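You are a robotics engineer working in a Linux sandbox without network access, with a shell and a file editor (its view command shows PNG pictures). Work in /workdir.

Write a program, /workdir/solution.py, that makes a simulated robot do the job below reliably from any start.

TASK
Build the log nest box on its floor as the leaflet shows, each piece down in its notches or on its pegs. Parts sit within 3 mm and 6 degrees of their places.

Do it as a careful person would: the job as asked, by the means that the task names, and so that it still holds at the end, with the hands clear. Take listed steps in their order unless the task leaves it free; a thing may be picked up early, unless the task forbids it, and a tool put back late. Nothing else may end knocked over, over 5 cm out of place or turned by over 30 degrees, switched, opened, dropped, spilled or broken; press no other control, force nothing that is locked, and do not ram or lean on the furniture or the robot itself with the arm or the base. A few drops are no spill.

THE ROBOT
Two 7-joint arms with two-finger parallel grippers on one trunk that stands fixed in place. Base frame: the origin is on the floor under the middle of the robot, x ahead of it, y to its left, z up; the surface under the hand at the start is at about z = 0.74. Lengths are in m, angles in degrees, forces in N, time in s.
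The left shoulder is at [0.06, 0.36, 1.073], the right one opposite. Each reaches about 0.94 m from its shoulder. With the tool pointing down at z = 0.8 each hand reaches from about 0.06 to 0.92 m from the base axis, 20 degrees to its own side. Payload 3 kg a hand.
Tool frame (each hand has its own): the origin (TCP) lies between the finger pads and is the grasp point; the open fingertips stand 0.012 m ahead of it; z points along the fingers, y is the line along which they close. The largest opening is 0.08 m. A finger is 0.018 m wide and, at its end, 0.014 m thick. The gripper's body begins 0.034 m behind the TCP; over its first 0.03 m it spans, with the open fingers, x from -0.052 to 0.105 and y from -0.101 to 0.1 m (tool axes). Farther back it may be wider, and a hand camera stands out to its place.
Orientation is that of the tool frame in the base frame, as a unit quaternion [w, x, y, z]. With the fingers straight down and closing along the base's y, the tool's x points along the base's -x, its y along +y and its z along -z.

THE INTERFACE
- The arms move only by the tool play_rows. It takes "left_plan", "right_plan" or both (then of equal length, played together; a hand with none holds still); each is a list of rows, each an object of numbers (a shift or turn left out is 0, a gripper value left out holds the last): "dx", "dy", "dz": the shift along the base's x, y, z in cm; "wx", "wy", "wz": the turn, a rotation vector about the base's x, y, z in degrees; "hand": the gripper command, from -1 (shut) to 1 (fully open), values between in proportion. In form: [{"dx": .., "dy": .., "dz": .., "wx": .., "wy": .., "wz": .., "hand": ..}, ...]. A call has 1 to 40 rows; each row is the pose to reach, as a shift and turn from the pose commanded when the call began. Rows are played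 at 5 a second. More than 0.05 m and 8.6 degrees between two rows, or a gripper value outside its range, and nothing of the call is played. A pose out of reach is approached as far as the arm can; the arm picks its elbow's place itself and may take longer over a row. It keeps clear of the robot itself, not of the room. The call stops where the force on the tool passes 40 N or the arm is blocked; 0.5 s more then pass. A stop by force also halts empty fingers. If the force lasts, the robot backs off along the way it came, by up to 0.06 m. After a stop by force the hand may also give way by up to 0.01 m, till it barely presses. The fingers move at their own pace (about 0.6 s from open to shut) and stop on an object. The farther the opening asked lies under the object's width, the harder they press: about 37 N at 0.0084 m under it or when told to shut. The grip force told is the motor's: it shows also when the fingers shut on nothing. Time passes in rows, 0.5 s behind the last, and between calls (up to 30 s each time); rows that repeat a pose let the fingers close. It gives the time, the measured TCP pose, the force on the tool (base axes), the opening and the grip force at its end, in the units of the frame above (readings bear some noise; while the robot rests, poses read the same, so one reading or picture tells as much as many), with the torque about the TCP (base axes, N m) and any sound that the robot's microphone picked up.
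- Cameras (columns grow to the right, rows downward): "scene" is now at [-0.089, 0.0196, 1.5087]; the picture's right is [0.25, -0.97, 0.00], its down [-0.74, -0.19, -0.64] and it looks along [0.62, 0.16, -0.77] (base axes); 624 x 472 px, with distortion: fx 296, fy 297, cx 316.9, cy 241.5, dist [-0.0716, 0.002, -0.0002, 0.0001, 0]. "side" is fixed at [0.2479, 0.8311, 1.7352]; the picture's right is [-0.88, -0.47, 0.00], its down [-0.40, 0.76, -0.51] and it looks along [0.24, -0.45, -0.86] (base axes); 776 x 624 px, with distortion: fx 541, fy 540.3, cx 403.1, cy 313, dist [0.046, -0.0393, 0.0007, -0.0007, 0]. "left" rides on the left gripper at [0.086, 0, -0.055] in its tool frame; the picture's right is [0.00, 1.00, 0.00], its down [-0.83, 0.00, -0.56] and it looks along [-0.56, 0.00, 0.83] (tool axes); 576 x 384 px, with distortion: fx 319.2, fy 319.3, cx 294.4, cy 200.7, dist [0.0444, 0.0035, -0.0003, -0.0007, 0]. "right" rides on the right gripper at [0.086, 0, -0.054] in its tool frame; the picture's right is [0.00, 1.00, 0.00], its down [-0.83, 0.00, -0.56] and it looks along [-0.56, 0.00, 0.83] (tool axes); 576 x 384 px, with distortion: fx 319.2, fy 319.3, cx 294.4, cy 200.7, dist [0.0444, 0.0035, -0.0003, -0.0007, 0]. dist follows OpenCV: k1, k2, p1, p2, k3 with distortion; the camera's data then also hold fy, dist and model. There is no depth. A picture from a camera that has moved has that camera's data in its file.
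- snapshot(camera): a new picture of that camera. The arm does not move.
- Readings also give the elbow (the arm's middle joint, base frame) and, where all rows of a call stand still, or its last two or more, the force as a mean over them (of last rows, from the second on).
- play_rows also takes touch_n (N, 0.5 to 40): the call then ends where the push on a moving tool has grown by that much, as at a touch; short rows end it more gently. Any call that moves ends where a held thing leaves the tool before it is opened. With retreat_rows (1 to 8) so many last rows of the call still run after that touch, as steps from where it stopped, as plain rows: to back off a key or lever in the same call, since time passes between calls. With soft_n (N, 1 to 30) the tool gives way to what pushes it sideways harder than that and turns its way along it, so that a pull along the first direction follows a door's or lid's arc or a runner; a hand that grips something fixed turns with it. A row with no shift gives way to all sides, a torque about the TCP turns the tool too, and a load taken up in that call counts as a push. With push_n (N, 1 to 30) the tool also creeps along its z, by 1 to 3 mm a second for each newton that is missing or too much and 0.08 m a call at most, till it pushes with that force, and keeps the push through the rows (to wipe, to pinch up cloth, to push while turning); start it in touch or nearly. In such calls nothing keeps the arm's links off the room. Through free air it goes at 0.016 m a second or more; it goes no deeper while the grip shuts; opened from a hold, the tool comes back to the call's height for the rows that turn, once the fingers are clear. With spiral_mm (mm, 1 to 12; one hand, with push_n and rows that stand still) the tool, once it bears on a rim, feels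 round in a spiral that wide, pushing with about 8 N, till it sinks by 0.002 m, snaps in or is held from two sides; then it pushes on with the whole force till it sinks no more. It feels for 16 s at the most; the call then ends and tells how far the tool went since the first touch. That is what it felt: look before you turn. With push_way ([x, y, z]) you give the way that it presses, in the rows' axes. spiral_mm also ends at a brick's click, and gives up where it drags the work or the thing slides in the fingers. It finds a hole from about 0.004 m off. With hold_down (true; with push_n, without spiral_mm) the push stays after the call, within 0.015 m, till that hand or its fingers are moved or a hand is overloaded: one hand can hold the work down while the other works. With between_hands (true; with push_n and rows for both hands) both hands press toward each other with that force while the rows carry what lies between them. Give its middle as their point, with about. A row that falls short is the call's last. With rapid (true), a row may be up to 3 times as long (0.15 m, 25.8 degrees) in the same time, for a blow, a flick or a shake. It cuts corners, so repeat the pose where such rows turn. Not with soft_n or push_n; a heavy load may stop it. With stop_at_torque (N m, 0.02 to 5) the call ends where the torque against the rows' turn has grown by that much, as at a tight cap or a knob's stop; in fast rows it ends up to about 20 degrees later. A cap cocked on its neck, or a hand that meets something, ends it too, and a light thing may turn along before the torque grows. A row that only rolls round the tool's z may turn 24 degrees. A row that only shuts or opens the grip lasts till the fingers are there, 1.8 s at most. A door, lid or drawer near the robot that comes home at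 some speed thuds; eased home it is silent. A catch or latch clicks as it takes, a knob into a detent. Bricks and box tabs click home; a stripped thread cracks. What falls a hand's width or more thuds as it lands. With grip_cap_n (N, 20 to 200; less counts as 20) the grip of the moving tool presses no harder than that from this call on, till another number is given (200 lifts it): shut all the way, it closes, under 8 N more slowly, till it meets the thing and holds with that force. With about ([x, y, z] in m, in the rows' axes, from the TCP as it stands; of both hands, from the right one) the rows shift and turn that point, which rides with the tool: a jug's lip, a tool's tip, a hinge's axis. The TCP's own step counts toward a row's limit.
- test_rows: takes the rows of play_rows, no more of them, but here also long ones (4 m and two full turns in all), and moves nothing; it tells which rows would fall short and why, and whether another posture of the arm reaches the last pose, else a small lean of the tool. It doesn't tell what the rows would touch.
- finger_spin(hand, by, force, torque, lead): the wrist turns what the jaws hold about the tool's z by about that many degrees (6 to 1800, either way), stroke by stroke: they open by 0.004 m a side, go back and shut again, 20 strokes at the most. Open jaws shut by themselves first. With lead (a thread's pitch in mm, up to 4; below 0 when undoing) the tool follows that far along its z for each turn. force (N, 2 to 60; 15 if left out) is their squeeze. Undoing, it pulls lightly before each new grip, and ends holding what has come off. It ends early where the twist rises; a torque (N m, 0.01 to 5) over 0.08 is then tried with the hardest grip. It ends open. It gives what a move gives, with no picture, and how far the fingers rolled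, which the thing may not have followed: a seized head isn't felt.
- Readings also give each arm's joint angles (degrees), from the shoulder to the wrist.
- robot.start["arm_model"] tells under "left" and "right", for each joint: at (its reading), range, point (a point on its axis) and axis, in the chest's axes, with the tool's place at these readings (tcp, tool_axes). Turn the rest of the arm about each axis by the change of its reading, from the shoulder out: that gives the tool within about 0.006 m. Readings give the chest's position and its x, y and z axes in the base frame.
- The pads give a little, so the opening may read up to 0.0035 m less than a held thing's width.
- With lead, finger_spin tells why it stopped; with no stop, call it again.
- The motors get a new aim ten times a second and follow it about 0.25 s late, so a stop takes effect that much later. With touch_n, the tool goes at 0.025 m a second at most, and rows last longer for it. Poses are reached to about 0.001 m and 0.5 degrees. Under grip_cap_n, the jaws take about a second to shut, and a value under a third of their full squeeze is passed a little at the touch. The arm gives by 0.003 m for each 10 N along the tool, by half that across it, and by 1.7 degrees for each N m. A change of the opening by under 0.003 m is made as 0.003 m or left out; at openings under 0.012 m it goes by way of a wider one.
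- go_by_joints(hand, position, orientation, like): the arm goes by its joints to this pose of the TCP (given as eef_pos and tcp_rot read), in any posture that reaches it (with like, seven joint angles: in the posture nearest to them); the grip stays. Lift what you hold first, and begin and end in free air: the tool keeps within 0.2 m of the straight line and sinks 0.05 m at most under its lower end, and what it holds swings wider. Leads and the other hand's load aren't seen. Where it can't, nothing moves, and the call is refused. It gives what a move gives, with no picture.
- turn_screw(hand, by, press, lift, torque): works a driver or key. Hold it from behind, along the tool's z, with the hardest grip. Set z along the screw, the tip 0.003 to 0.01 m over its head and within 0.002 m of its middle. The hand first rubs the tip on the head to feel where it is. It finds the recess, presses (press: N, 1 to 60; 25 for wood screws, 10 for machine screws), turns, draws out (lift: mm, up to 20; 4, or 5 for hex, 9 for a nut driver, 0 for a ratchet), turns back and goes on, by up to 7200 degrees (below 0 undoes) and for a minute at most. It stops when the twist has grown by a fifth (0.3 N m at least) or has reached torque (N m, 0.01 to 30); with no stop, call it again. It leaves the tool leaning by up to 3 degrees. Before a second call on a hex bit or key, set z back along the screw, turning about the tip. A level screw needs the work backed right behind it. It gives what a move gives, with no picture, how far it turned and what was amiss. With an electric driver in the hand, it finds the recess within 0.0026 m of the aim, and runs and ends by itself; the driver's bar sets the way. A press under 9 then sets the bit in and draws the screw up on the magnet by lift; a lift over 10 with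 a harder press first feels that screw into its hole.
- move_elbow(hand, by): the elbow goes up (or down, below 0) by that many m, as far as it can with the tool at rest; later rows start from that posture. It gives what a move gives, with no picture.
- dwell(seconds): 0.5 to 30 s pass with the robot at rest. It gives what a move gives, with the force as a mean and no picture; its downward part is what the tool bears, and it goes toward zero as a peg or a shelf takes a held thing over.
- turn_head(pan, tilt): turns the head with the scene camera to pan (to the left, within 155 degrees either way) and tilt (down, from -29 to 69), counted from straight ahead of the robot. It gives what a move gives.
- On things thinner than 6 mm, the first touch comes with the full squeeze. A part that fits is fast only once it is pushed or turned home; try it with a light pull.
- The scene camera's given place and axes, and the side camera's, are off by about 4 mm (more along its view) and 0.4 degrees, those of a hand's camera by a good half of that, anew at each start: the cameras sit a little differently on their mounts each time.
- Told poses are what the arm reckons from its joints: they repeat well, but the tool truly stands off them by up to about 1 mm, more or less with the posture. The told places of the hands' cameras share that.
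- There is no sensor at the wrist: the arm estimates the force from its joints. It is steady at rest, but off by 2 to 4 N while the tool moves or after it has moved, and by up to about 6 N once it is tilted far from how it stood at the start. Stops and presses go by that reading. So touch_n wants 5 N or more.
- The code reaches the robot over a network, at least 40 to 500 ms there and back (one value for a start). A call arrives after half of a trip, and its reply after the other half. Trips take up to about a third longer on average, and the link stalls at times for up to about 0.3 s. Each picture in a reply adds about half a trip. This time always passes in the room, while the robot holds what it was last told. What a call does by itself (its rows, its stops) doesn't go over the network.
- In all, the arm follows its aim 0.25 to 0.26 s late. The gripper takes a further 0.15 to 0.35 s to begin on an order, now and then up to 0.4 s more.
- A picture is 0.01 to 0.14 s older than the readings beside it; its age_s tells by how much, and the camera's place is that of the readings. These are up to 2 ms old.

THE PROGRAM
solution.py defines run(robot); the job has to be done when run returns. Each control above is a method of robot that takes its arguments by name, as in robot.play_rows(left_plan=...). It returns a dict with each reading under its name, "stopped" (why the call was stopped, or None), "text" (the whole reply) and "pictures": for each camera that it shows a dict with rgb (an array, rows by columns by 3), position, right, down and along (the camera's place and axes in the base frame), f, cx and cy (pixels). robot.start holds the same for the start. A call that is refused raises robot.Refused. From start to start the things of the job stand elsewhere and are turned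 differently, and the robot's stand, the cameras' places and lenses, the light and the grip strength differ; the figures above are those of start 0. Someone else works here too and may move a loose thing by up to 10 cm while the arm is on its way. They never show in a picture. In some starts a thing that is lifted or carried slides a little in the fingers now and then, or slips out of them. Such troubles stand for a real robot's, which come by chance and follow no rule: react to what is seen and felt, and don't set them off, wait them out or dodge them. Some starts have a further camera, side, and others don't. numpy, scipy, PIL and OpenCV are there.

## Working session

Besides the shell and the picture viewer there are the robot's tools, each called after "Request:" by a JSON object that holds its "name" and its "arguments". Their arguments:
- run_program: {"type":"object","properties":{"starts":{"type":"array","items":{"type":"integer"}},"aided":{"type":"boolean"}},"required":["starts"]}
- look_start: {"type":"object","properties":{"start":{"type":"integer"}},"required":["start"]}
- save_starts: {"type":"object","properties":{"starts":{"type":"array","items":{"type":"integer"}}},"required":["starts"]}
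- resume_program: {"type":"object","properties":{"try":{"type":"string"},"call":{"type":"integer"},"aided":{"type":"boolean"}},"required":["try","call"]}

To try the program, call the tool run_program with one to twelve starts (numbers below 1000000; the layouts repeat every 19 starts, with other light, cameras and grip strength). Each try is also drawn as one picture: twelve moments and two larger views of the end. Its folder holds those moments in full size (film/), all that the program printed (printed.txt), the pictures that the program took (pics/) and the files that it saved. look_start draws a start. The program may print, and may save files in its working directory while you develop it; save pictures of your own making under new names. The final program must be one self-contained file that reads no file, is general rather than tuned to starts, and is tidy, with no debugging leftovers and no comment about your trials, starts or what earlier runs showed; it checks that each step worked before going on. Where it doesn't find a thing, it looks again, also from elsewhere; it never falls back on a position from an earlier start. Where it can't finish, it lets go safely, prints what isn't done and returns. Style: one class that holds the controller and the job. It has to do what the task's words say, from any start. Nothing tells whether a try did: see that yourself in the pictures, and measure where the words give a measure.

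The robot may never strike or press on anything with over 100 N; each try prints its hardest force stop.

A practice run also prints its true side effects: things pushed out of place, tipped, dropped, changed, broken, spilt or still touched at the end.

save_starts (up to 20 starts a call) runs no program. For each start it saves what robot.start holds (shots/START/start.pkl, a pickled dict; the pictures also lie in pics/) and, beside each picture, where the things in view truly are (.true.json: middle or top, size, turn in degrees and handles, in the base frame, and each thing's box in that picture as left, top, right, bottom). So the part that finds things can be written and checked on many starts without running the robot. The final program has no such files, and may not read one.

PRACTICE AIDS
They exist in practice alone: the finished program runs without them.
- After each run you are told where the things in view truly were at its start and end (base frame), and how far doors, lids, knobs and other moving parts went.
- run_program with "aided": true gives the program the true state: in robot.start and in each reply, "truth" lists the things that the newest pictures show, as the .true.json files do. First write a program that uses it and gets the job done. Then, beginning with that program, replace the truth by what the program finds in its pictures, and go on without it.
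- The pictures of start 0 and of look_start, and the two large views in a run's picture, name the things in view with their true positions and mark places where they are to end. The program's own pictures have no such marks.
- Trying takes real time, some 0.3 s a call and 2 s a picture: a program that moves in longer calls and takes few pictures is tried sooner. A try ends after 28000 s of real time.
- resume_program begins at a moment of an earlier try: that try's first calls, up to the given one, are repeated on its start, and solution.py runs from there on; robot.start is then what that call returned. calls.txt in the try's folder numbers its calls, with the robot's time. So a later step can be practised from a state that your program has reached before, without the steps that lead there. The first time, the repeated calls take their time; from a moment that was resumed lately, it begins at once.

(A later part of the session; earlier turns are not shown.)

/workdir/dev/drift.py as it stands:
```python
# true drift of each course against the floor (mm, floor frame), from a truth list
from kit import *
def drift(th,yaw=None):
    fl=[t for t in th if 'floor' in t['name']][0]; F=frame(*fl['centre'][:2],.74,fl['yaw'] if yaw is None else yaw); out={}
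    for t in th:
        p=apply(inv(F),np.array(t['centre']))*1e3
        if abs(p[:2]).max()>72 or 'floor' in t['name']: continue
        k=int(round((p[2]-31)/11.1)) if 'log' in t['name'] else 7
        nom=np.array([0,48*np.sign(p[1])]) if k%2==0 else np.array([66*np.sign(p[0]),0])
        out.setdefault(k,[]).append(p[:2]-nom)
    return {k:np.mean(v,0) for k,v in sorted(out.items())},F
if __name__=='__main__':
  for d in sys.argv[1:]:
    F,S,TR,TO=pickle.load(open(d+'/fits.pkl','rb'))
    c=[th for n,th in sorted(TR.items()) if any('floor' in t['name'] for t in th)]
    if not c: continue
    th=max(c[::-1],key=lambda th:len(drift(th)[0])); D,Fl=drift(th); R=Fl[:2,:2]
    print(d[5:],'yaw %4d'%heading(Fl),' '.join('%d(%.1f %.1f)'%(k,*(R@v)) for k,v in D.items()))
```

```bash
cd /workdir; cat > dev/off.sh <<'E'
python dev/t25.py "$@" 2>&1 | python -c "
import sys,re
out=None
for l in sys.stdin:
    if l.startswith('runs'):
        if out: print(out)
        out=l.split()[0][5:]+' '
    elif m:=re.match(r'\s+([a-z ]+?)\s+\[(.*?)\] \|(\S+)\| ang (\S+) tilt \S+ agr (\S+) (\d+)',l):
        if int(m[6])>100:
            e=list(map(float,m[2].split())); out+=' %s %.1f/%.1f/%s'%(m[1][:2],(e[0]**2+e[1]**2)**.5,e[2],m[4])
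    elif 'Error' in l: out+=l
print(out)"
E
sh dev/off.sh runs/053_* runs/047_start1{17,18,19,20,21,22,23,24,25,26,28}; grep -h -B4 -A3 "passed its limit" runs/053_*/log.txt | cut -c1-220; grep -h -B1 -A1 "seat " runs/053_*/log.txt | grep -E "lower short" | awk '$5>1.1' | cut -c1-120; grep -h -E "lower short" runs/053_*/log.txt | awk '$5>2 && $5<7' | cut -c1-120
```

```text
053_start129  ga 0.2/-0.9/0.1 ga 0.3/-1.8/0.8 ri 0.2/-0.1/0.3 ro 0.7/0.3/0.1 ro 0.8/-0.2/0.2 ch 0.6/-0.5/0.2
053_start130  ga 1.1/-1.3/0.1 ga 1.5/-2.3/1.1 ri 1.1/0.0/0.5 ro 0.6/-0.0/0.7 ro 1.4/-0.3/0.4 ch 1.5/-0.0/0.2
053_start131  ga 0.9/-1.6/1.6 ga 0.9/-1.2/0.3 ri 1.0/-0.3/0.4 ro 1.4/-0.2/0.3 ro 0.8/-0.2/0.3 ch 1.4/-0.5/0.2
053_start132  ga 0.6/-1.3/0.2 ga 0.5/-1.8/0.1 ri 0.7/0.1/0.4 ro 0.4/0.5/0.2 ro 1.4/-0.0/0.1 ch 1.2/-0.2/0.1
053_start133  ga 1.1/-1.7/1.5 ga 0.8/-1.7/0.7 ri 0.7/-0.2/0.8 ro 0.8/-0.0/0.1 ro 1.0/0.1/0.3 ch 0.5/-0.5/0.2
053_start134  ga 1.2/-2.0/0.5 ga 0.5/-1.4/0.8 ri 0.5/0.0/0.2 ro 0.2/-0.1/0.4 ro 0.7/0.0/0.4 ch 0.4/-0.2/0.2
053_start135  ga 0.5/-0.4/0.6 ga 0.2/-1.4/0.2 ri 0.2/-0.0/1.4 ro 1.3/0.0/0.3 ro 0.4/-0.1/0.4 ch 0.1/-0.3/0.5
053_start136  ga 0.2/-0.5/0.5 ga 0.8/-1.4/0.8 ri 0.4/-0.0/0.5 ro 0.1/0.2/0.3 ro 0.4/-0.1/0.6 ch 0.7/-0.3/0.3
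053_start137  ga 0.7/-1.2/0.6 ga 0.6/-1.0/1.1 ri 0.7/-0.1/0.8 ro 0.8/-0.2/0.2 ro 1.4/0.0/0.1 ch 1.0/-0.2/0.2
053_start138  ga 0.9/-1.1/1.0 ga 1.8/-2.6/1.0 ri 0.5/0.9/0.4 ro 0.9/-0.4/0.2 ro 0.2/0.4/0.2 ch 1.4/-0.8/0.7
053_start139  ga 0.5/-1.7/0.6 ga 0.5/-0.8/0.4 ri 0.5/0.0/0.5 ro 1.5/0.2/0.3 ro 0.4/0.0/0.3 ch 0.6/-0.3/0.6
053_start140  ga 0.1/-0.8/0.4 ga 0.4/-1.2/0.5 ri 0.4/0.1/0.3 ro 0.9/0.1/0.3 ro 0.9/-0.1/0.3 ch 0.9/-0.2/0.2
047_start117  ga 0.6/-1.3/0.4 ga 0.5/-1.8/0.4 ri 0.4/0.1/0.3 ro 0.3/0.2/0.2 ro 0.8/-0.3/0.3 ch 0.2/-0.4/0.6
047_start118  ga 0.4/-0.9/0.1 ga 0.8/-0.7/1.4 ri 0.2/-0.2/0.9 ro 0.2/-0.0/0.1 ro 0.9/0.0/0.2 ch 0.2/-0.4/0.3
047_start119  ga 0.7/-0.9/0.5 ga 0.6/-1.6/0.8 ri 0.1/-0.0/1.0 ro 0.3/-0.0/0.3 ro 0.9/-0.4/0.4 ch 0.3/-0.4/0.4
047_start120  ga 1.2/-1.7/0.4 ga 0.7/-1.2/0.6 ri 0.7/0.0/0.5 ro 1.3/-0.0/0.3 ro 1.3/0.2/0.2 ch 0.8/-0.2/0.5
047_start121  ga 0.2/-0.8/0.9 ga 0.2/-0.9/1.1 ri 0.0/0.1/0.1 ro 0.1/0.1/0.1 ro 0.8/-0.3/0.3 ch 0.2/-0.4/0.2
047_start122  ga 0.9/-2.2/1.1 ga 0.6/-1.3/0.5 ri 0.7/-0.2/0.2 ro 0.8/-0.0/0.1 ro 0.8/0.1/0.1 ch 0.9/-0.4/0.3
047_start123  ga 0.3/-0.7/0.6 ga 0.2/-1.4/0.7 ri 0.2/0.0/0.5 ro 0.4/-0.0/0.3 ro 1.0/0.4/0.1 ch 0.8/0.1/0.1
047_start124  ga 0.6/-0.5/0.2 ga 0.6/-1.0/0.8 ri 0.6/0.0/0.3 ro 0.5/0.2/0.2 ro 0.6/0.0/0.4 ch 0.9/-0.2/0.4
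047_start125  ga 0.2/-1.3/0.9 ga 0.3/-1.2/1.1 ri 0.3/0.2/0.6 ro 0.7/0.1/0.4 ro 0.6/-0.2/0.3 ch 0.5/-0.0/0.3
047_start126  ga 0.2/-1.6/0.2 ga 0.6/-1.3/0.4 ri 0.3/-0.2/1.0 ro 0.5/-0.3/0.4 ro 0.3/-0.3/0.4 ch 0.8/-0.6/0.3
047_start128  ga 0.7/-0.2/0.3 ga 0.2/-0.4/0.6 ri 0.6/0.3/0.1 ro 0.9/0.1/0.2 ro 0.4/-0.1/0.5 ch 0.8/-0.4/0.2
[102 231s]    fit floor [ 0.5  0.  -0.1  0.   0.  -0.1] like 0.80 agr 0.86 amt 665 
[102 231s]    fit short log [-1.1  0.6  2.7  0.4  1.1  0.1] like 0.84 agr 0.85 amt 276 rolled 0.61
[103 231s] == step 5 fetch left roof [0.728 0.151] -> [0.792 0.572] cost 3.4 open 30 grip [ 0.   0.  19.5  0.   0.   0. ] 1s
[105 234s]    fit roof [ 0.6 -0.1 -0.  -0.  -0.   0. ] like 0.93 agr 0.96 amt 260 
[108 242s] STOP left stopped in row 1 (left hand): the force on the tool passed its limit at 40 N (the readings are from after the stop); the commanded pose is now the measured one [0.7277, 0.1511, 0.7601] [-1.0, 0.4, 0.
[112 251s]    search roof [ 1.4 -0.1  0.1 -0.2  0.1 -0.1] agr 0.93
[114 258s]    lower short 0.40 dF [-1.   0.1  0.7] w 0.0134 err [ 0.3  0.3  0.4 -0.1 -0.   0. ]
[117 262s]    fit roof [ 0.5  0.6  0.1 -0.  -0.   0. ] like 0.93 agr 0.95 amt 259 
[414 1023s]    lower short 11.31 dF [-0.7 -0.2  0.3] w 0.0198 err [ 0.6 -0.  11.3 -0.  -0.1  0.1]
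[82 213s]    lower short 1.24 dF [-0.1 -0.1  2.5] w 0.0215 err [ 0.1  0.1  1.2 -0.   0.1  0.2]
[147 348s]    lower short 6.68 dF [ 0.7 -2.2  2.5] w 0.0215 err [ 0.3 -0.   6.7 -0.  -0.1 -0.2]
[345 782s]    lower short 1.18 dF [-1.4  1.6  3.4] w 0.0218 err [ 1.1 -1.1  1.2 -0.1 -0.1  0.2]
[366 831s]    lower short 1.50 dF [0.  0.  1.5] w 0.0215 err [ 0.  -0.1  1.4  0.1  0.2  0.1]
[413 925s]    lower short 10.21 dF [ 0.3 -0.5  0.9] w 0.02 err [ 0.8  0.4 10.2  0.1 -0.2  0.1]
[66 164s]    lower short 6.02 dF [-0.4  1.9 -3.1] w 0.0211 err [ 0.7  0.5  6.  -0.1  0.1 -0.5]
[303 746s]    lower short 1.28 dF [-0.7 -0.5  5.3] w 0.0211 err [ 0.4  0.1  1.3  0.3  0.1 -0. ]
[514 1296s]    lower short 1.40 dF [-2.1  0.7  6.4] w 0.0211 err [ 0.3 -0.   1.4  0.1  0.1  0.1]
[563 1435s]    lower short 12.95 dF [-2.   1.  -2.5] w 0.0198 err [ 0.1  0.3 13.  -0.2  0.2  0.4]
[73 162s]    lower short 1.38 dF [-1.6  0.3  4.2] w 0.0209 err [-0.1  0.   1.3  0.3  0.2  0. ]
[204 447s]    lower short 1.27 dF [0.1 0.2 3. ] w 0.0212 err [ 0.2  0.4  1.2 -0.2  0.3 -0.2]
[409 889s]    lower short 5.23 dF [0.4 0.  1.4] w 0.0215 err [ 0.8  0.4  5.2  0.2 -0.7  0.3]
[412 894s]    lower short 1.91 dF [-0.3 -0.7  4.6] w 0.0215 err [ 0.7 -0.3  1.9  0.2 -0.1  0.1]
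[434 952s]    lower short 2.45 dF [-1.9  0.7  3.8] w 0.0212 err [-1.3  0.3  2.4  0.2  0.1 -0.2]
[491 1067s]    lower short 12.67 dF [-0.2 -1.7 -0.2] w 0.0197 err [ 0.4  0.9 12.7 -0.2 -0.1  0.3]
[143 295s]    lower short 1.48 dF [-0.7  1.1  4.4] w 0.0211 err [-0.2  0.2  1.5  0.2 -0.2 -0.1]
[287 593s]    lower short 1.34 dF [1.2 0.9 4.7] w 0.0211 err [ 0.2 -0.   1.4 -0.2 -0.4  0.1]
[457 962s]    lower short 1.28 dF [ 0.3 -1.4  3.4] w 0.0214 err [ 0.5 -0.3  1.3  0.3  0.1  0. ]
[542 1127s]    lower short 11.03 dF [-1.1 -1.8  1.4] w 0.0201 err [ 1.1  0.3 11.   0.4 -0.1 -0.1]
[181 420s]    lower short 1.51 dF [-1.  -0.5  2.5] w 0.0212 err [ 0.2 -0.1  1.6  0.3 -0.2  0. ]
[196 453s]    lower short 1.14 dF [-0.1  0.8  2.5] w 0.0212 err [ 0.8 -0.2  1.2  0.2 -0.3 -0.2]
[253 592s]    lower short 1.29 dF [-1.   1.9  2.5] w 0.0212 err [ 1.1 -0.1  1.4 -0.1 -0.3 -0.1]
[287 668s]    lower short 5.06 dF [0.1 0.7 2.7] w 0.0216 err [ 0.4  0.5  5.1  0.4  0.3 -0. ]
[341 796s]    lower short 1.18 dF [1.2 0.6 4. ] w 0.0212 err [ 0.4 -0.1  1.3 -0.2 -0.2  0.1]
[66 168s]    lower short 1.33 dF [1.2 0.3 3.2] w 0.0213 err [ 0.   0.6  1.3 -0.1  0.   0.2]
[81 202s]    lower short 1.74 dF [-0.9 -0.2  4.7] w 0.0213 err [ 0.1  0.3  1.7 -0.1 -0.  -0.1]
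[231 574s]    lower short 1.87 dF [-0.2  1.7  2.4] w 0.0211 err [ 0.2  0.6  1.9  0.1 -0.1  0.1]
[66 143s]    lower short 1.15 dF [-0.4  0.4 -0.8] w 0.0214 err [ 0.   0.2  1.2  0.3 -0.2  0.1]
[81 174s]    lower short 1.20 dF [-1.2  0.7  4.1] w 0.0214 err [ 0.2  0.3  1.2  0.1 -0.2 -0.4]
[279 593s]    lower short 4.57 dF [ 1.2 -1.7  1.8] w 0.0214 err [ 0.2 -0.3  4.8  0.1 -0.7 -0.4]
[299 637s]    lower short 4.71 dF [-0.8 -0.4  2. ] w 0.0217 err [-0.3  1.   4.7 -0.1  0.   0.1]
[304 647s]    lower short 4.64 dF [ 0.4 -0.9  2.4] w 0.0217 err [-0.9  0.7  4.6  0.2  0.1  0. ]
[66 154s]    lower short 1.14 dF [0.2 0.3 1. ] w 0.0212 err [-0.1  0.1  1.2  0.3 -0.1  0.1]
[51 126s]    lower short 1.29 dF [-1.5  1.8  2.6] w 0.0214 err [ 0.5 -0.   1.3 -0.2 -0.1  0.1]
[427 996s]    lower short 10.39 dF [ 0.5 -1.2 -1.6] w 0.0201 err [-0.2  0.1 10.4  0.1 -0.1  0. ]
[84 198s]    lower short 1.36 dF [-0.4  0.6 -0.2] w 0.021 err [-0.6 -0.6  1.4 -0.2 -0.3 -0.4]
[99 227s]    lower short 1.44 dF [0.  0.8 0.5] w 0.0213 err [ 0.1  0.1  1.4 -0.2  0.1 -0.2]
[201 447s]    lower short 1.90 dF [-0.5  0.   1.5] w 0.021 err [ 0.2  0.3  1.9  0.1 -0.4  0.1]
[380 858s]    lower short 1.16 dF [ 0.8 -0.6  3.8] w 0.0213 err [ 0.1 -0.2  1.2  0.2 -0.2 -0. ]
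[182 401s]    lower short 1.11 dF [-0.6  1.   3.4] w 0.0211 err [ 0.2  0.6  1.2 -0.1 -0.2 -0.1]
[388 861s]    lower short 11.92 dF [-0.4 -0.3  1.9] w 0.0199 err [ 0.3 -0.5 11.9  0.4  0.   0.1]
[147 348s]    lower short 6.68 dF [ 0.7 -2.2  2.5] w 0.0215 err [ 0.3 -0.   6.7 -0.  -0.1 -0.2]
[66 164s]    lower short 6.02 dF [-0.4  1.9 -3.1] w 0.0211 err [ 0.7  0.5  6.  -0.1  0.1 -0.5]
[409 889s]    lower short 5.23 dF [0.4 0.  1.4] w 0.0215 err [ 0.8  0.4  5.2  0.2 -0.7  0.3]
[434 952s]    lower short 2.45 dF [-1.9  0.7  3.8] w 0.0212 err [-1.3  0.3  2.4  0.2  0.1 -0.2]
[287 668s]    lower short 5.06 dF [0.1 0.7 2.7] w 0.0216 err [ 0.4  0.5  5.1  0.4  0.3 -0. ]
[279 593s]    lower short 4.57 dF [ 1.2 -1.7  1.8] w 0.0214 err [ 0.2 -0.3  4.8  0.1 -0.7 -0.4]
[299 637s]    lower short 4.71 dF [-0.8 -0.4  2. ] w 0.0217 err [-0.3  1.   4.7 -0.1  0.   0.1]
[304 647s]    lower short 4.64 dF [ 0.4 -0.9  2.4] w 0.0217 err [-0.9  0.7  4.6  0.2  0.1  0. ]
```

```bash
cd /workdir; for f in runs/053_*/log.txt; do awk -v F=$f '/== step/{s=$3" "$4" "$5" "$6" "$7" "$8" "$9} /lower short/{if($5>2 && $5<7){print F, s; n=7}} n>0{print "   " substr($0,1,125); n--}' $f | grep -v -E "STOP|fit floor|PLUMB|== step|UNWIND"; done | cut -c1-130
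```

```text
   [147 348s]    lower short 6.68 dF [ 0.7 -2.2  2.5] w 0.0215 err [ 0.3 -0.   6.7 -0.  -0.1 -0.2]
   [147 348s]    seat False 6.68 stopped in row 11 (right hand): the force on the tool changed by as much as was asked; the comm
   [149 349s]    search short log [-1.9  0.4 -0.2 -0.1  0.  -0.1] agr 0.78
   [150 353s]    lower short 0.91 dF [-0.5 -0.7  4.4] w 0.0215 err [-0.9  0.1  0.9 -0.1  0.1  0.2]
   [150 353s]    seat True 0.91 None []
   [66 164s]    lower short 6.02 dF [-0.4  1.9 -3.1] w 0.0211 err [ 0.7  0.5  6.  -0.1  0.1 -0.5]
   [66 164s]    seat False 6.02 stopped in row 12 (left hand): the force on the tool changed by as much as was asked; the comman
   [68 166s]    search long log [ 0.7 -0.3 -4.9  0.   0.5  0.2] agr 0.85
   [69 171s]    lower short 0.25 dF [-0.2 -0.3  1.7] w 0.0211 err [-0.1  0.3  0.2  0.1  0.2 -0. ]
   [69 171s]    seat True 0.25 None []
   [409 889s]    lower short 5.23 dF [0.4 0.  1.4] w 0.0215 err [ 0.8  0.4  5.2  0.2 -0.7  0.3]
   [409 889s]    seat False 5.23 stopped in row 13 (right hand): the force on the tool changed by as much as was asked; the comm
   [411 890s]    search gable [-2.1  0.3 -2.4  0.2  0.9 -0.4] agr 0.73
   [412 894s]    lower short 1.91 dF [-0.3 -0.7  4.6] w 0.0215 err [ 0.7 -0.3  1.9  0.2 -0.1  0.1]
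   [413 898s]    seat True -2.39 None []
   [434 952s]    lower short 2.45 dF [-1.9  0.7  3.8] w 0.0212 err [-1.3  0.3  2.4  0.2  0.1 -0.2]
   [435 956s]    seat True -0.25 None []
   [438 960s]    fit ridge [ 1.3  0.1  0.9  0.5  0.3 -0.5] like 0.81 agr 0.81 amt 318 rolled 0.61
   [442 971s]    fit roof [-0.3 -0.3  0.3  0.  -0.  -0.1] like 0.92 agr 0.95 amt 260 
   [448 984s]    search roof [-0.  -0.5 -0.9  0.3 -0.1  0.2] agr 0.88
   [287 668s]    lower short 5.06 dF [0.1 0.7 2.7] w 0.0216 err [ 0.4  0.5  5.1  0.4  0.3 -0. ]
   [287 668s]    seat False 5.06 stopped in row 12 (left hand): the force on the tool changed by as much as was asked; the comma
   [289 669s]    search gable [-1.8 -0.2 -0.6 -0.2  1.   0.3] agr 0.80
   [290 674s]    lower short 0.22 dF [-0.9 -1.5  4.2] w 0.0216 err [-0.7  0.3  0.2  0.4  0.1  0.2]
   [290 674s]    seat True 0.22 None []
   [279 593s]    lower short 4.57 dF [ 1.2 -1.7  1.8] w 0.0214 err [ 0.2 -0.3  4.8  0.1 -0.7 -0.4]
   [280 596s]    seat True 1.87 None []
   [283 601s]    fit long log [-1.1 -1.3  2.5  0.3  0.9 -0.5] like 0.76 agr 0.78 amt 284 rolled 0.61
   [290 616s]    fit gable [-0.3  0.2  0.4 -0.   0.   0.1] like 0.91 agr 0.84 amt 224 
   [299 637s]    lower short 4.71 dF [-0.8 -0.4  2. ] w 0.0217 err [-0.3  1.   4.7 -0.1  0.   0.1]
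   [300 640s]    seat False 4.11 None []
   [303 642s]    search gable [ 0.  -0.5 -0.4 -0.   0.8 -0.1] agr 0.79
   [304 647s]    lower short 4.64 dF [ 0.4 -0.9  2.4] w 0.0217 err [-0.9  0.7  4.6  0.2  0.1  0. ]
   [305 650s]    seat False 4.44 None []
   [308 652s]    search gable [-0.1  0.   0.   0.   0.8  0.2] agr 0.80
   [309 656s]    lower short 0.06 dF [0.2 0.8 1.8] w 0.0217 err [0.2 0.9 0.1 0.1 0.4 0. ]
   [309 656s]    seat True 0.06 None []
```

Request:
{"name": "run_program", "arguments": {"starts": [141,142,143,144,145,146,147,148,149,150,151,152]}}

```text
start 141: the program ran to its end; ended at 956 s after 410 calls; force stops 0; side effects: none; picture: runs/054_start141/film.png
truly, at the start (base frame, m): nest box floor middle [0.597, 0.28, 0.755], turned -174.0 degrees; long notched log middle [0.425, 0.55, 0.751], turned -81.0 degrees; long notched log middle [0.497, 0.534, 0.751], turned -90.0 degrees; short notched log middle [0.425, 0.168, 0.751], turned 79.0 degrees; short notched log middle [0.531, 0.073, 0.751], turned -77.0 degrees; long notched log middle [0.535, 0.535, 0.751], turned -90.0 degrees; long notched log middle [0.629, 0.495, 0.751], turned -88.0 degrees; short notched log middle [0.715, -0.157, 0.751], turned -29.0 degrees; short notched log middle [0.592, 0.076, 0.751], turned -90.0 degrees; long notched log middle [0.754, 0.706, 0.751], turned 84.0 degrees; long notched log middle [0.696, 0.55, 0.751], turned -85.0 degrees; short notched log middle [0.637, 0.066, 0.751], turned -88.0 degrees; short notched log middle [0.707, 0.088, 0.751], turned -83.0 degrees; long notched log middle [0.606, 0.705, 0.751], turned -9.0 degrees; long notched log middle [0.877, 0.628, 0.751], turned 98.0 degrees; holed gable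 middle [0.531, -0.073, 0.771], turned -61.0 degrees
truly, at the end (base frame, m): nest box floor middle [0.597, 0.28, 0.755], turned -174.0 degrees; long notched log middle [0.592, 0.328, 0.793], turned -174.0 degrees; long notched log middle [0.592, 0.328, 0.815], turned -174.0 degrees; short notched log middle [0.532, 0.273, 0.782], turned 96.0 degrees; short notched log middle [0.531, 0.273, 0.804], turned -84.0 degrees; long notched log middle [0.602, 0.232, 0.838], turned -174.0 degrees; long notched log middle [0.602, 0.233, 0.771], turned -174.0 degrees; short notched log middle [0.663, 0.287, 0.827], turned -84.0 degrees; short notched log middle [0.531, 0.273, 0.827], turned -84.0 degrees; long notched log middle [0.602, 0.233, 0.815], turned 6.0 degrees; long notched log middle [0.602, 0.232, 0.793], turned -174.0 degrees; short notched log middle [0.663, 0.287, 0.804], turned -84.0 degrees; short notched log middle [0.663, 0.287, 0.782], turned -84.0 degrees; long notched log middle [0.592, 0.328, 0.771], turned 6.0 degrees; long notched log middle [0.592, 0.328, 0.838], turned 6.0 degrees; holed gable middle [0.663, 0.287, 0.869], turned -174.0 degrees
[410] The nest box is built.
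built 20 real 860

start 142: the program ran to its end; ended at 887 s after 386 calls; force stops 0; side effects: none; picture: runs/054_start142/film.png
truly, at the start (base frame, m): nest box floor middle [0.5, 0.134, 0.755], turned -169.0 degrees; long notched log middle [0.373, 0.391, 0.751], turned -84.0 degrees; long notched log middle [0.438, 0.349, 0.751], turned -95.0 degrees; short notched log middle [0.359, -0.166, 0.751], turned 101.0 degrees; short notched log middle [0.495, -0.216, 0.751], turned 175.0 degrees; long notched log middle [0.513, 0.394, 0.751], turned -102.0 degrees; long notched log middle [0.788, 0.367, 0.751], turned -86.0 degrees; short notched log middle [0.456, -0.058, 0.751], turned -62.0 degrees; short notched log middle [0.544, -0.062, 0.751], turned -88.0 degrees; long notched log middle [0.587, 0.382, 0.751], turned -94.0 degrees; long notched log middle [0.639, 0.389, 0.751], turned -91.0 degrees; short notched log middle [0.585, -0.065, 0.751], turned -90.0 degrees; short notched log middle [0.644, -0.066, 0.751], turned -101.0 degrees; long notched log middle [0.68, 0.371, 0.751], turned -89.0 degrees; long notched log middle [0.732, 0.402, 0.751], turned -93.0 degrees; holed gable middle [0.54, -0.269, 0.771], turned -92.0 degrees
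truly, at the end (base frame, m): nest box floor middle [0.5, 0.134, 0.755], turned -169.0 degrees; long notched log middle [0.509, 0.087, 0.815], turned 11.0 degrees; long notched log middle [0.509, 0.087, 0.771], turned 11.0 degrees; short notched log middle [0.565, 0.146, 0.782], turned 101.0 degrees; short notched log middle [0.565, 0.147, 0.827], turned -79.0 degrees; long notched log middle [0.491, 0.181, 0.771], turned -169.0 degrees; long notched log middle [0.491, 0.181, 0.838], turned 11.0 degrees; short notched log middle [0.435, 0.122, 0.782], turned -79.0 degrees; short notched log middle [0.435, 0.122, 0.827], turned -79.0 degrees; long notched log middle [0.509, 0.087, 0.793], turned -169.0 degrees; long notched log middle [0.509, 0.087, 0.838], turned -169.0 degrees; short notched log middle [0.565, 0.147, 0.804], turned -79.0 degrees; short notched log middle [0.435, 0.122, 0.804], turned -79.0 degrees; long notched log middle [0.491, 0.181, 0.815], turned -169.0 degrees; long notched log middle [0.491, 0.182, 0.793], turned -169.0 degrees; holed gable middle [0.565, 0.147, 0.869], turned 11.0 degrees
[386] The nest box is built.
built 20 real 849

start 143: the program ran to its end; ended at 1280 s after 529 calls; force stops 0; side effects: none; picture: runs/054_start143/film.png
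truly, at the start (base frame, m): nest box floor middle [0.579, 0.116, 0.755], turned 177.0 degrees; long notched log middle [0.425, 0.164, 0.751], turned -85.0 degrees; long notched log middle [0.477, 0.32, 0.751], turned -86.0 degrees; short notched log middle [0.407, -0.132, 0.751], turned -90.0 degrees; short notched log middle [0.49, -0.129, 0.751], turned -85.0 degrees; long notched log middle [0.534, 0.323, 0.751], turned -85.0 degrees; long notched log middle [0.585, 0.335, 0.751], turned -90.0 degrees; short notched log middle [0.538, -0.069, 0.751], turned -91.0 degrees; short notched log middle [0.587, -0.099, 0.751], turned -90.0 degrees; long notched log middle [0.627, 0.372, 0.751], turned -89.0 degrees; long notched log middle [0.679, 0.365, 0.751], turned -96.0 degrees; short notched log middle [0.629, -0.129, 0.751], turned -91.0 degrees; short notched log middle [0.704, -0.152, 0.751], turned -92.0 degrees; long notched log middle [0.734, 0.304, 0.751], turned -88.0 degrees; long notched log middle [0.814, 0.354, 0.751], turned -104.0 degrees; holed gable middle [0.526, -0.361, 0.771], turned -169.0 degrees
truly, at the end (base frame, m): nest box floor middle [0.579, 0.116, 0.755], turned 177.0 degrees; long notched log middle [0.581, 0.164, 0.771], turned 177.0 degrees; long notched log middle [0.582, 0.164, 0.793], turned -3.0 degrees; short notched log middle [0.645, 0.112, 0.782], turned -93.0 degrees; short notched log middle [0.645, 0.112, 0.804], turned -93.0 degrees; long notched log middle [0.576, 0.068, 0.771], turned -3.0 degrees; long notched log middle [0.577, 0.068, 0.815], turned 177.0 degrees; short notched log middle [0.513, 0.119, 0.782], turned -93.0 degrees; short notched log middle [0.645, 0.112, 0.827], turned -93.0 degrees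; long notched log middle [0.582, 0.164, 0.838], turned -3.0 degrees; long notched log middle [0.581, 0.164, 0.815], turned -3.0 degrees; short notched log middle [0.513, 0.12, 0.827], turned -93.0 degrees; short notched log middle [0.513, 0.12, 0.804], turned -93.0 degrees; long notched log middle [0.576, 0.068, 0.793], turned -3.0 degrees; long notched log middle [0.576, 0.068, 0.838], turned 177.0 degrees; holed gable middle [0.645, 0.112, 0.869], turned -3.0 degrees
[46] Piece 1: the long log left the fingers.
[101] Piece 2: the long log left the fingers.
[235] Piece 8: the short log left the fingers.
[529] The nest box is built.
built 20 real 1164

start 144: the program ran to its end; ended at 944 s after 402 calls; force stops 0; side effects: none; picture: runs/054_start144/film.png
truly, at the start (base frame, m): nest box floor middle [0.423, 0.147, 0.755], turned 92.0 degrees; long notched log middle [0.321, 0.393, 0.751], turned -92.0 degrees; long notched log middle [0.379, 0.401, 0.751], turned -84.0 degrees; short notched log middle [0.343, -0.06, 0.751], turned -90.0 degrees; short notched log middle [0.398, -0.077, 0.751], turned -90.0 degrees; long notched log middle [0.436, 0.423, 0.751], turned -84.0 degrees; long notched log middle [0.488, 0.396, 0.751], turned -93.0 degrees; short notched log middle [0.464, -0.074, 0.751], turned -89.0 degrees; short notched log middle [0.297, -0.032, 0.751], turned -92.0 degrees; long notched log middle [0.541, 0.401, 0.751], turned -92.0 degrees; long notched log middle [0.593, 0.414, 0.751], turned -89.0 degrees; short notched log middle [0.79, -0.111, 0.751], turned 84.0 degrees; short notched log middle [0.452, -0.369, 0.751], turned 55.0 degrees; long notched log middle [0.647, 0.402, 0.751], turned -99.0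 degrees; long notched log middle [0.752, 0.491, 0.751], turned 90.0 degrees; holed gable middle [0.528, -0.137, 0.771], turned -180.0 degrees
truly, at the end (base frame, m): nest box floor middle [0.423, 0.147, 0.755], turned 92.0 degrees; long notched log middle [0.374, 0.145, 0.815], turned -88.0 degrees; long notched log middle [0.471, 0.148, 0.838], turned -88.0 degrees; short notched log middle [0.425, 0.081, 0.804], turned -178.0 degrees; short notched log middle [0.425, 0.081, 0.782], turned 2.0 degrees; long notched log middle [0.471, 0.148, 0.771], turned -88.0 degrees; long notched log middle [0.375, 0.145, 0.771], turned 92.0 degrees; short notched log middle [0.421, 0.213, 0.782], turned 2.0 degrees; short notched log middle [0.42, 0.213, 0.804], turned 2.0 degrees; long notched log middle [0.471, 0.149, 0.793], turned 92.0 degrees; long notched log middle [0.375, 0.146, 0.793], turned -88.0 degrees; short notched log middle [0.425, 0.081, 0.827], turned 2.0 degrees; short notched log middle [0.42, 0.212, 0.827], turned 2.0 degrees; long notched log middle [0.47, 0.148, 0.815], turned 92.0 degrees; long notched log middle [0.375, 0.145, 0.838], turned 92.0 degrees; holed gable middle [0.42, 0.213, 0.869], turned -88.0 degrees
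[402] The nest box is built.
built 20 real 889

start 145: the program ran to its end; ended at 1029 s after 439 calls; force stops 0; side effects: none; picture: runs/054_start145/film.png
truly, at the start (base frame, m): nest box floor middle [0.474, 0.168, 0.755], turned -179.0 degrees; long notched log middle [0.338, 0.372, 0.751], turned -91.0 degrees; long notched log middle [0.391, 0.416, 0.751], turned -94.0 degrees; short notched log middle [0.326, 0.006, 0.751], turned -92.0 degrees; short notched log middle [0.391, -0.011, 0.751], turned -94.0 degrees; long notched log middle [0.445, 0.437, 0.751], turned -90.0 degrees; long notched log middle [0.49, 0.418, 0.751], turned -90.0 degrees; short notched log middle [0.435, -0.015, 0.751], turned -90.0 degrees; short notched log middle [0.485, -0.011, 0.751], turned -95.0 degrees; long notched log middle [0.537, 0.45, 0.751], turned -85.0 degrees; long notched log middle [0.594, 0.445, 0.751], turned -88.0 degrees; short notched log middle [0.665, -0.047, 0.751], turned 61.0 degrees; short notched log middle [0.557, -0.011, 0.751], turned -85.0 degrees; long notched log middle [0.64, 0.384, 0.751], turned -88.0 degrees; long notched log middle [0.693, 0.416, 0.751], turned -94.0 degrees; holed gable middle [0.383, -0.287, 0.771], turned 46.0 degrees
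truly, at the end (base frame, m): nest box floor middle [0.474, 0.168, 0.755], turned -179.0 degrees; long notched log middle [0.473, 0.216, 0.771], turned -179.0 degrees; long notched log middle [0.475, 0.12, 0.771], turned 1.0 degrees; short notched log middle [0.54, 0.169, 0.782], turned -89.0 degrees; short notched log middle [0.539, 0.169, 0.827], turned -89.0 degrees; long notched log middle [0.474, 0.12, 0.815], turned 1.0 degrees; long notched log middle [0.473, 0.216, 0.793], turned -179.0 degrees; short notched log middle [0.407, 0.167, 0.827], turned -89.0 degrees; short notched log middle [0.408, 0.167, 0.804], turned -89.0 degrees; long notched log middle [0.474, 0.12, 0.793], turned -179.0 degrees; long notched log middle [0.474, 0.12, 0.838], turned -179.0 degrees; short notched log middle [0.54, 0.169, 0.804], turned 91.0 degrees; short notched log middle [0.408, 0.167, 0.782], turned -89.0 degrees; long notched log middle [0.473, 0.216, 0.815], turned -179.0 degrees; long notched log middle [0.473, 0.216, 0.838], turned 1.0 degrees; holed gable middle [0.407, 0.167, 0.869], turned 1.0 degrees
[180] Piece 9: the long log left the fingers.
[439] The nest box is built.
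built 20 real 948

start 146: the program ran to its end; ended at 1042 s after 486 calls; force stops 0; side effects: none; picture: runs/054_start146/film.png
truly, at the start (base frame, m): nest box floor middle [0.622, 0.187, 0.755], turned -90.0 degrees; long notched log middle [0.442, 0.451, 0.751], turned -89.0 degrees; long notched log middle [0.498, 0.443, 0.751], turned -96.0 degrees; short notched log middle [0.441, 0.01, 0.751], turned -89.0 degrees; short notched log middle [0.487, 0.021, 0.751], turned -91.0 degrees; long notched log middle [0.547, 0.403, 0.751], turned 89.0 degrees; long notched log middle [0.585, 0.435, 0.751], turned -90.0 degrees; short notched log middle [0.535, -0.015, 0.751], turned -90.0 degrees; short notched log middle [0.456, 0.235, 0.751], turned -118.0 degrees; long notched log middle [0.639, 0.476, 0.751], turned -84.0 degrees; long notched log middle [0.694, 0.42, 0.751], turned -91.0 degrees; short notched log middle [0.608, -0.051, 0.751], turned -111.0 degrees; short notched log middle [0.678, -0.072, 0.751], turned -86.0 degrees; long notched log middle [0.742, 0.443, 0.751], turned -93.0 degrees; long notched log middle [0.838, 0.421, 0.751], turned -98.0 degrees; holed gable middle [0.732, -0.229, 0.771], turned -125.0 degrees
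truly, at the end (base frame, m): nest box floor middle [0.622, 0.187, 0.755], turned -90.0 degrees; long notched log middle [0.67, 0.188, 0.771], turned 90.0 degrees; long notched log middle [0.671, 0.188, 0.793], turned 91.0 degrees; short notched log middle [0.623, 0.254, 0.827], turned 1.0 degrees; short notched log middle [0.624, 0.122, 0.827], turned 1.0 degrees; long notched log middle [0.575, 0.187, 0.815], turned -89.0 degrees; long notched log middle [0.672, 0.188, 0.838], turned 91.0 degrees; short notched log middle [0.623, 0.253, 0.804], turned 1.0 degrees; short notched log middle [0.623, 0.122, 0.782], turned -179.0 degrees; long notched log middle [0.574, 0.187, 0.771], turned 90.0 degrees; long notched log middle [0.575, 0.187, 0.793], turned -89.0 degrees; short notched log middle [0.622, 0.253, 0.782], turned 1.0 degrees; short notched log middle [0.624, 0.121, 0.804], turned 1.0 degrees; long notched log middle [0.671, 0.188, 0.815], turned 90.0 degrees; long notched log middle [0.576, 0.188, 0.838], turned -89.0 degrees; holed gable middle [0.624, 0.254, 0.869], turned -90.0 degrees
[403] Piece 19: the roof does not go down.
[486] The nest box is built.
built 20 real 1003

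start 147: the program ran to its end; ended at 875 s after 392 calls; force stops 0; side effects: none; picture: runs/054_start147/film.png
truly, at the start (base frame, m): nest box floor middle [0.352, 0.156, 0.755], turned 77.0 degrees; long notched log middle [0.277, 0.41, 0.751], turned -97.0 degrees; long notched log middle [0.335, 0.387, 0.751], turned -85.0 degrees; short notched log middle [0.281, -0.104, 0.751], turned 79.0 degrees; short notched log middle [0.335, -0.065, 0.751], turned -90.0 degrees; long notched log middle [0.385, 0.385, 0.751], turned -90.0 degrees; long notched log middle [0.435, 0.385, 0.751], turned -90.0 degrees; short notched log middle [0.382, -0.061, 0.751], turned -88.0 degrees; short notched log middle [0.446, -0.092, 0.751], turned -89.0 degrees; long notched log middle [0.479, 0.393, 0.751], turned -91.0 degrees; long notched log middle [0.533, 0.374, 0.751], turned -87.0 degrees; short notched log middle [0.485, -0.065, 0.751], turned -90.0 degrees; short notched log middle [0.531, -0.074, 0.751], turned -93.0 degrees; long notched log middle [0.578, 0.42, 0.751], turned -92.0 degrees; long notched log middle [0.763, 0.439, 0.751], turned -37.0 degrees; holed gable middle [0.573, -0.227, 0.771], turned -100.0 degrees
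truly, at the end (base frame, m): nest box floor middle [0.352, 0.156, 0.755], turned 77.0 degrees; long notched log middle [0.399, 0.145, 0.771], turned -103.0 degrees; long notched log middle [0.305, 0.166, 0.771], turned -103.0 degrees; short notched log middle [0.338, 0.091, 0.782], turned 167.0 degrees; short notched log middle [0.338, 0.091, 0.804], turned -12.0 degrees; long notched log middle [0.305, 0.167, 0.838], turned -103.0 degrees; long notched log middle [0.305, 0.167, 0.815], turned 78.0 degrees; short notched log middle [0.367, 0.22, 0.782], turned -13.0 degrees; short notched log middle [0.366, 0.221, 0.827], turned -13.0 degrees; long notched log middle [0.399, 0.146, 0.815], turned -102.0 degrees; long notched log middle [0.306, 0.166, 0.793], turned 78.0 degrees; short notched log middle [0.338, 0.092, 0.827], turned -13.0 degrees; short notched log middle [0.367, 0.22, 0.804], turned 168.0 degrees; long notched log middle [0.399, 0.145, 0.793], turned -102.0 degrees; long notched log middle [0.399, 0.146, 0.838], turned -103.0 degrees; holed gable middle [0.366, 0.221, 0.869], turned -103.0 degrees
[392] The nest box is built.
built 20 real 979

start 148: the program ran to its end; ended at 1245 s after 578 calls; force stops 0; side effects: none; picture: runs/054_start148/film.png
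truly, at the start (base frame, m): nest box floor middle [0.506, 0.141, 0.755], turned 162.0 degrees; long notched log middle [0.373, 0.386, 0.751], turned -91.0 degrees; long notched log middle [0.428, 0.386, 0.751], turned -93.0 degrees; short notched log middle [0.381, -0.075, 0.751], turned -85.0 degrees; short notched log middle [0.438, -0.075, 0.751], turned -88.0 degrees; long notched log middle [0.482, 0.366, 0.751], turned -87.0 degrees; long notched log middle [0.542, 0.388, 0.751], turned -91.0 degrees; short notched log middle [0.485, -0.065, 0.751], turned -90.0 degrees; short notched log middle [0.549, -0.077, 0.751], turned -90.0 degrees; long notched log middle [0.589, 0.41, 0.751], turned -90.0 degrees; long notched log middle [0.633, 0.398, 0.751], turned -89.0 degrees; short notched log middle [0.661, -0.32, 0.751], turned 76.0 degrees; short notched log middle [0.624, -0.074, 0.751], turned -112.0 degrees; long notched log middle [0.677, 0.365, 0.751], turned -87.0 degrees; long notched log middle [0.844, 0.347, 0.751], turned -165.0 degrees; holed gable middle [0.458, -0.222, 0.771], turned -108.0 degrees
truly, at the end (base frame, m): nest box floor middle [0.506, 0.141, 0.755], turned 162.0 degrees; long notched log middle [0.491, 0.096, 0.793], turned -18.0 degrees; long notched log middle [0.491, 0.096, 0.771], turned -18.0 degrees; short notched log middle [0.569, 0.121, 0.804], turned -108.0 degrees; short notched log middle [0.444, 0.162, 0.827], turned -108.0 degrees; long notched log middle [0.521, 0.187, 0.771], turned 162.0 degrees; long notched log middle [0.521, 0.188, 0.793], turned 162.0 degrees; short notched log middle [0.569, 0.121, 0.827], turned -108.0 degrees; short notched log middle [0.569, 0.121, 0.782], turned -108.0 degrees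; long notched log middle [0.521, 0.187, 0.838], turned 162.0 degrees; long notched log middle [0.492, 0.096, 0.815], turned 162.0 degrees; short notched log middle [0.443, 0.162, 0.804], turned 72.0 degrees; short notched log middle [0.443, 0.162, 0.782], turned -108.0 degrees; long notched log middle [0.521, 0.187, 0.815], turned 162.0 degrees; long notched log middle [0.491, 0.096, 0.838], turned 162.0 degrees; holed gable middle [0.458, -0.222, 0.771], turned -108.0 degrees
[48] Piece 1: the long log does not sit in the fingers as it should.
[56] Piece 1: the long log does not lie as expected.
[344] Piece 16: a ridge is no longer where it was.
[377] Piece 16: a ridge is no longer where it was.
[410] Piece 16: a ridge is no longer where it was.
[444] Piece 16: a ridge is no longer where it was.
[477] Piece 16: a ridge is no longer where it was.
[510] Piece 16: a ridge is no longer where it was.
[544] Piece 16: a ridge is no longer where it was.
[577] Piece 16: a ridge is no longer where it was.
[578] Not built in: gable, ridge, roof, roof, chimney.
built 15 real 1179

start 149: the program ran to its end; ended at 859 s after 391 calls; force stops 0; side effects: none; picture: runs/054_start149/film.png
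truly, at the start (base frame, m): nest box floor middle [0.517, 0.168, 0.755], turned 174.0 degrees; long notched log middle [0.375, 0.504, 0.751], turned -93.0 degrees; long notched log middle [0.424, 0.385, 0.751], turned -89.0 degrees; short notched log middle [0.365, -0.042, 0.751], turned -91.0 degrees; short notched log middle [0.474, -0.055, 0.751], turned 103.0 degrees; long notched log middle [0.469, 0.394, 0.751], turned -93.0 degrees; long notched log middle [0.524, 0.422, 0.751], turned -88.0 degrees; short notched log middle [0.577, -0.36, 0.751], turned 80.0 degrees; short notched log middle [0.545, -0.061, 0.751], turned -88.0 degrees; long notched log middle [0.576, 0.426, 0.751], turned -84.0 degrees; long notched log middle [0.634, 0.401, 0.751], turned -95.0 degrees; short notched log middle [0.591, -0.037, 0.751], turned -92.0 degrees; short notched log middle [0.527, -0.168, 0.751], turned 177.0 degrees; long notched log middle [0.687, 0.39, 0.751], turned -93.0 degrees; long notched log middle [0.751, 0.357, 0.751], turned -85.0 degrees; holed gable middle [0.707, -0.109, 0.771], turned -67.0 degrees
truly, at the end (base frame, m): nest box floor middle [0.517, 0.168, 0.755], turned 174.0 degrees; long notched log middle [0.522, 0.216, 0.771], turned -6.0 degrees; long notched log middle [0.522, 0.217, 0.838], turned -5.0 degrees; short notched log middle [0.452, 0.175, 0.782], turned -96.0 degrees; short notched log middle [0.584, 0.162, 0.782], turned 84.0 degrees; long notched log middle [0.513, 0.121, 0.815], turned 175.0 degrees; long notched log middle [0.513, 0.121, 0.771], turned 174.0 degrees; short notched log middle [0.452, 0.175, 0.827], turned 85.0 degrees; short notched log middle [0.452, 0.175, 0.804], turned -95.0 degrees; long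 notched log middle [0.522, 0.216, 0.793], turned -5.0 degrees; long notched log middle [0.513, 0.121, 0.793], turned 175.0 degrees; short notched log middle [0.583, 0.162, 0.827], turned -95.0 degrees; short notched log middle [0.584, 0.163, 0.804], turned -95.0 degrees; long notched log middle [0.522, 0.217, 0.815], turned 175.0 degrees; long notched log middle [0.513, 0.121, 0.838], turned -6.0 degrees; holed gable middle [0.583, 0.162, 0.869], turned -6.0 degrees
[391] The nest box is built.
built 20 real 848

start 150: the program ran to its end; ended at 1028 s after 427 calls; force stops 0; side effects: none; picture: runs/054_start150/film.png
truly, at the start (base frame, m): nest box floor middle [0.571, 0.121, 0.755], turned -173.0 degrees; long notched log middle [0.417, 0.342, 0.751], turned -100.0 degrees; long notched log middle [0.478, 0.346, 0.751], turned -93.0 degrees; short notched log middle [0.434, -0.119, 0.751], turned -89.0 degrees; short notched log middle [0.485, -0.115, 0.751], turned -90.0 degrees; long notched log middle [0.531, 0.361, 0.751], turned 83.0 degrees; long notched log middle [0.585, 0.335, 0.751], turned -90.0 degrees; short notched log middle [0.501, -0.357, 0.751], turned -14.0 degrees; short notched log middle [0.621, -0.1, 0.751], turned -91.0 degrees; long notched log middle [0.647, 0.33, 0.751], turned -93.0 degrees; long notched log middle [0.694, 0.491, 0.751], turned 9.0 degrees; short notched log middle [0.555, -0.131, 0.751], turned 78.0 degrees; short notched log middle [0.686, -0.133, 0.751], turned -91.0 degrees; long notched log middle [0.754, 0.353, 0.751], turned -72.0 degrees; long notched log middle [0.834, 0.39, 0.751], turned -82.0 degrees; holed gable middle [0.499, -0.245, 0.771], turned -88.0 degrees
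truly, at the end (base frame, m): nest box floor middle [0.571, 0.121, 0.755], turned -173.0 degrees; long notched log middle [0.576, 0.073, 0.815], turned -173.0 degrees; long notched log middle [0.564, 0.168, 0.815], turned 7.0 degrees; short notched log middle [0.505, 0.113, 0.827], turned -83.0 degrees; short notched log middle [0.636, 0.129, 0.804], turned -83.0 degrees; long notched log middle [0.576, 0.073, 0.838], turned -173.0 degrees; long notched log middle [0.577, 0.073, 0.771], turned -173.0 degrees; short notched log middle [0.636, 0.129, 0.827], turned -83.0 degrees; short notched log middle [0.505, 0.112, 0.782], turned -83.0 degrees; long notched log middle [0.565, 0.168, 0.771], turned -173.0 degrees; long notched log middle [0.577, 0.073, 0.793], turned 7.0 degrees; short notched log middle [0.636, 0.129, 0.782], turned 97.0 degrees; short notched log middle [0.505, 0.112, 0.804], turned -83.0 degrees; long notched log middle [0.564, 0.168, 0.793], turned 7.0 degrees; long notched log middle [0.564, 0.168, 0.838], turned 7.0 degrees; holed gable middle [0.636, 0.129, 0.869], turned 7.0 degrees
[249] Piece 13: the left fingers did not close on their part.
[427] The nest box is built.
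built 20 real 935

start 151: the program ran to its end; ended at 1496 s after 604 calls; force stops 0; side effects: none; picture: runs/054_start151/film.png
truly, at the start (base frame, m): nest box floor middle [0.568, 0.19, 0.755], turned 168.0 degrees; long notched log middle [0.435, 0.414, 0.751], turned -95.0 degrees; long notched log middle [0.494, 0.45, 0.751], turned -89.0 degrees; short notched log middle [0.438, -0.011, 0.751], turned -86.0 degrees; short notched log middle [0.512, -0.016, 0.751], turned -89.0 degrees; long notched log middle [0.543, 0.416, 0.751], turned -93.0 degrees; long notched log middle [0.592, 0.416, 0.751], turned -90.0 degrees; short notched log middle [0.589, -0.279, 0.751], turned 0.0 degrees; short notched log middle [0.809, -0.061, 0.751], turned -87.0 degrees; long notched log middle [0.64, 0.422, 0.751], turned -86.0 degrees; long notched log middle [0.69, 0.427, 0.751], turned -93.0 degrees; short notched log middle [0.629, -0.1, 0.751], turned 86.0 degrees; short notched log middle [0.702, -0.03, 0.751], turned -83.0 degrees; long notched log middle [0.74, 0.435, 0.751], turned -90.0 degrees; long notched log middle [0.871, 0.445, 0.751], turned 94.0 degrees; holed gable middle [0.523, -0.167, 0.771], turned 128.0 degrees
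truly, at the end (base frame, m): nest box floor middle [0.568, 0.19, 0.755], turned 168.0 degrees; long notched log middle [0.578, 0.238, 0.771], turned 168.0 degrees; long notched log middle [0.559, 0.144, 0.771], turned -12.0 degrees; short notched log middle [0.504, 0.204, 0.782], turned -102.0 degrees; short notched log middle [0.633, 0.177, 0.782], turned -102.0 degrees; long notched log middle [0.559, 0.144, 0.815], turned 168.0 degrees; long notched log middle [0.579, 0.238, 0.838], turned 168.0 degrees; short notched log middle [0.504, 0.204, 0.804], turned 78.0 degrees; short notched log middle [0.504, 0.204, 0.827], turned -102.0 degrees; long notched log middle [0.578, 0.238, 0.793], turned 168.0 degrees; long notched log middle [0.578, 0.238, 0.815], turned -12.0 degrees; short notched log middle [0.633, 0.178, 0.827], turned 78.0 degrees; short notched log middle [0.633, 0.177, 0.804], turned -102.0 degrees; long notched log middle [0.559, 0.144, 0.793], turned -12.0 degrees; long notched log middle [0.559, 0.144, 0.838], turned 168.0 degrees; holed gable middle [0.505, 0.204, 0.869], turned 168.0 degrees
[58] Piece 2: the left hand met something.
[97] Piece 2: the long log left the fingers.
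[217] Piece 6: the long log left the fingers.
[464] Piece 15: the gable left the fingers.
[604] The nest box is built.
built 20 real 1293

start 152: the program ran to its end; ended at 958 s after 435 calls; force stops 0; side effects: none; picture: runs/054_start152/film.png
truly, at the start (base frame, m): nest box floor middle [0.543, 0.223, 0.755], turned -179.0 degrees; long notched log middle [0.367, 0.389, 0.751], turned -95.0 degrees; long notched log middle [0.43, 0.433, 0.751], turned -92.0 degrees; short notched log middle [0.413, 0.009, 0.751], turned 53.0 degrees; short notched log middle [0.758, -0.043, 0.751], turned -83.0 degrees; long notched log middle [0.482, 0.431, 0.751], turned -84.0 degrees; long notched log middle [0.538, 0.452, 0.751], turned -87.0 degrees; short notched log middle [0.5, 0.0, 0.751], turned 93.0 degrees; short notched log middle [0.562, -0.006, 0.751], turned -94.0 degrees; long notched log middle [0.585, 0.435, 0.751], turned -90.0 degrees; long notched log middle [0.636, 0.469, 0.751], turned 81.0 degrees; short notched log middle [0.513, -0.269, 0.751], turned -1.0 degrees; short notched log middle [0.621, 0.003, 0.751], turned -98.0 degrees; long notched log middle [0.685, 0.435, 0.751], turned -90.0 degrees; long notched log middle [0.767, 0.409, 0.751], turned 116.0 degrees; holed gable middle [0.468, -0.116, 0.771], turned -88.0 degrees
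truly, at the end (base frame, m): nest box floor middle [0.543, 0.223, 0.755], turned -179.0 degrees; long notched log middle [0.542, 0.271, 0.838], turned 1.0 degrees; long notched log middle [0.542, 0.271, 0.771], turned -179.0 degrees; short notched log middle [0.478, 0.222, 0.782], turned 91.0 degrees; short notched log middle [0.477, 0.222, 0.827], turned -89.0 degrees; long notched log middle [0.544, 0.175, 0.771], turned -179.0 degrees; long notched log middle [0.543, 0.271, 0.793], turned 1.0 degrees; short notched log middle [0.61, 0.224, 0.782], turned 91.0 degrees; short notched log middle [0.478, 0.222, 0.804], turned -89.0 degrees; long notched log middle [0.542, 0.271, 0.815], turned 1.0 degrees; long notched log middle [0.544, 0.175, 0.838], turned 1.0 degrees; short notched log middle [0.609, 0.224, 0.827], turned -89.0 degrees; short notched log middle [0.61, 0.224, 0.804], turned -89.0 degrees; long notched log middle [0.545, 0.175, 0.793], turned -179.0 degrees; long notched log middle [0.544, 0.175, 0.815], turned -179.0 degrees; holed gable middle [0.609, 0.224, 0.869], turned -179.0 degrees
[92] Piece 4: the left fingers did not close on their part.
[435] The nest box is built.
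built 20 real 905
```

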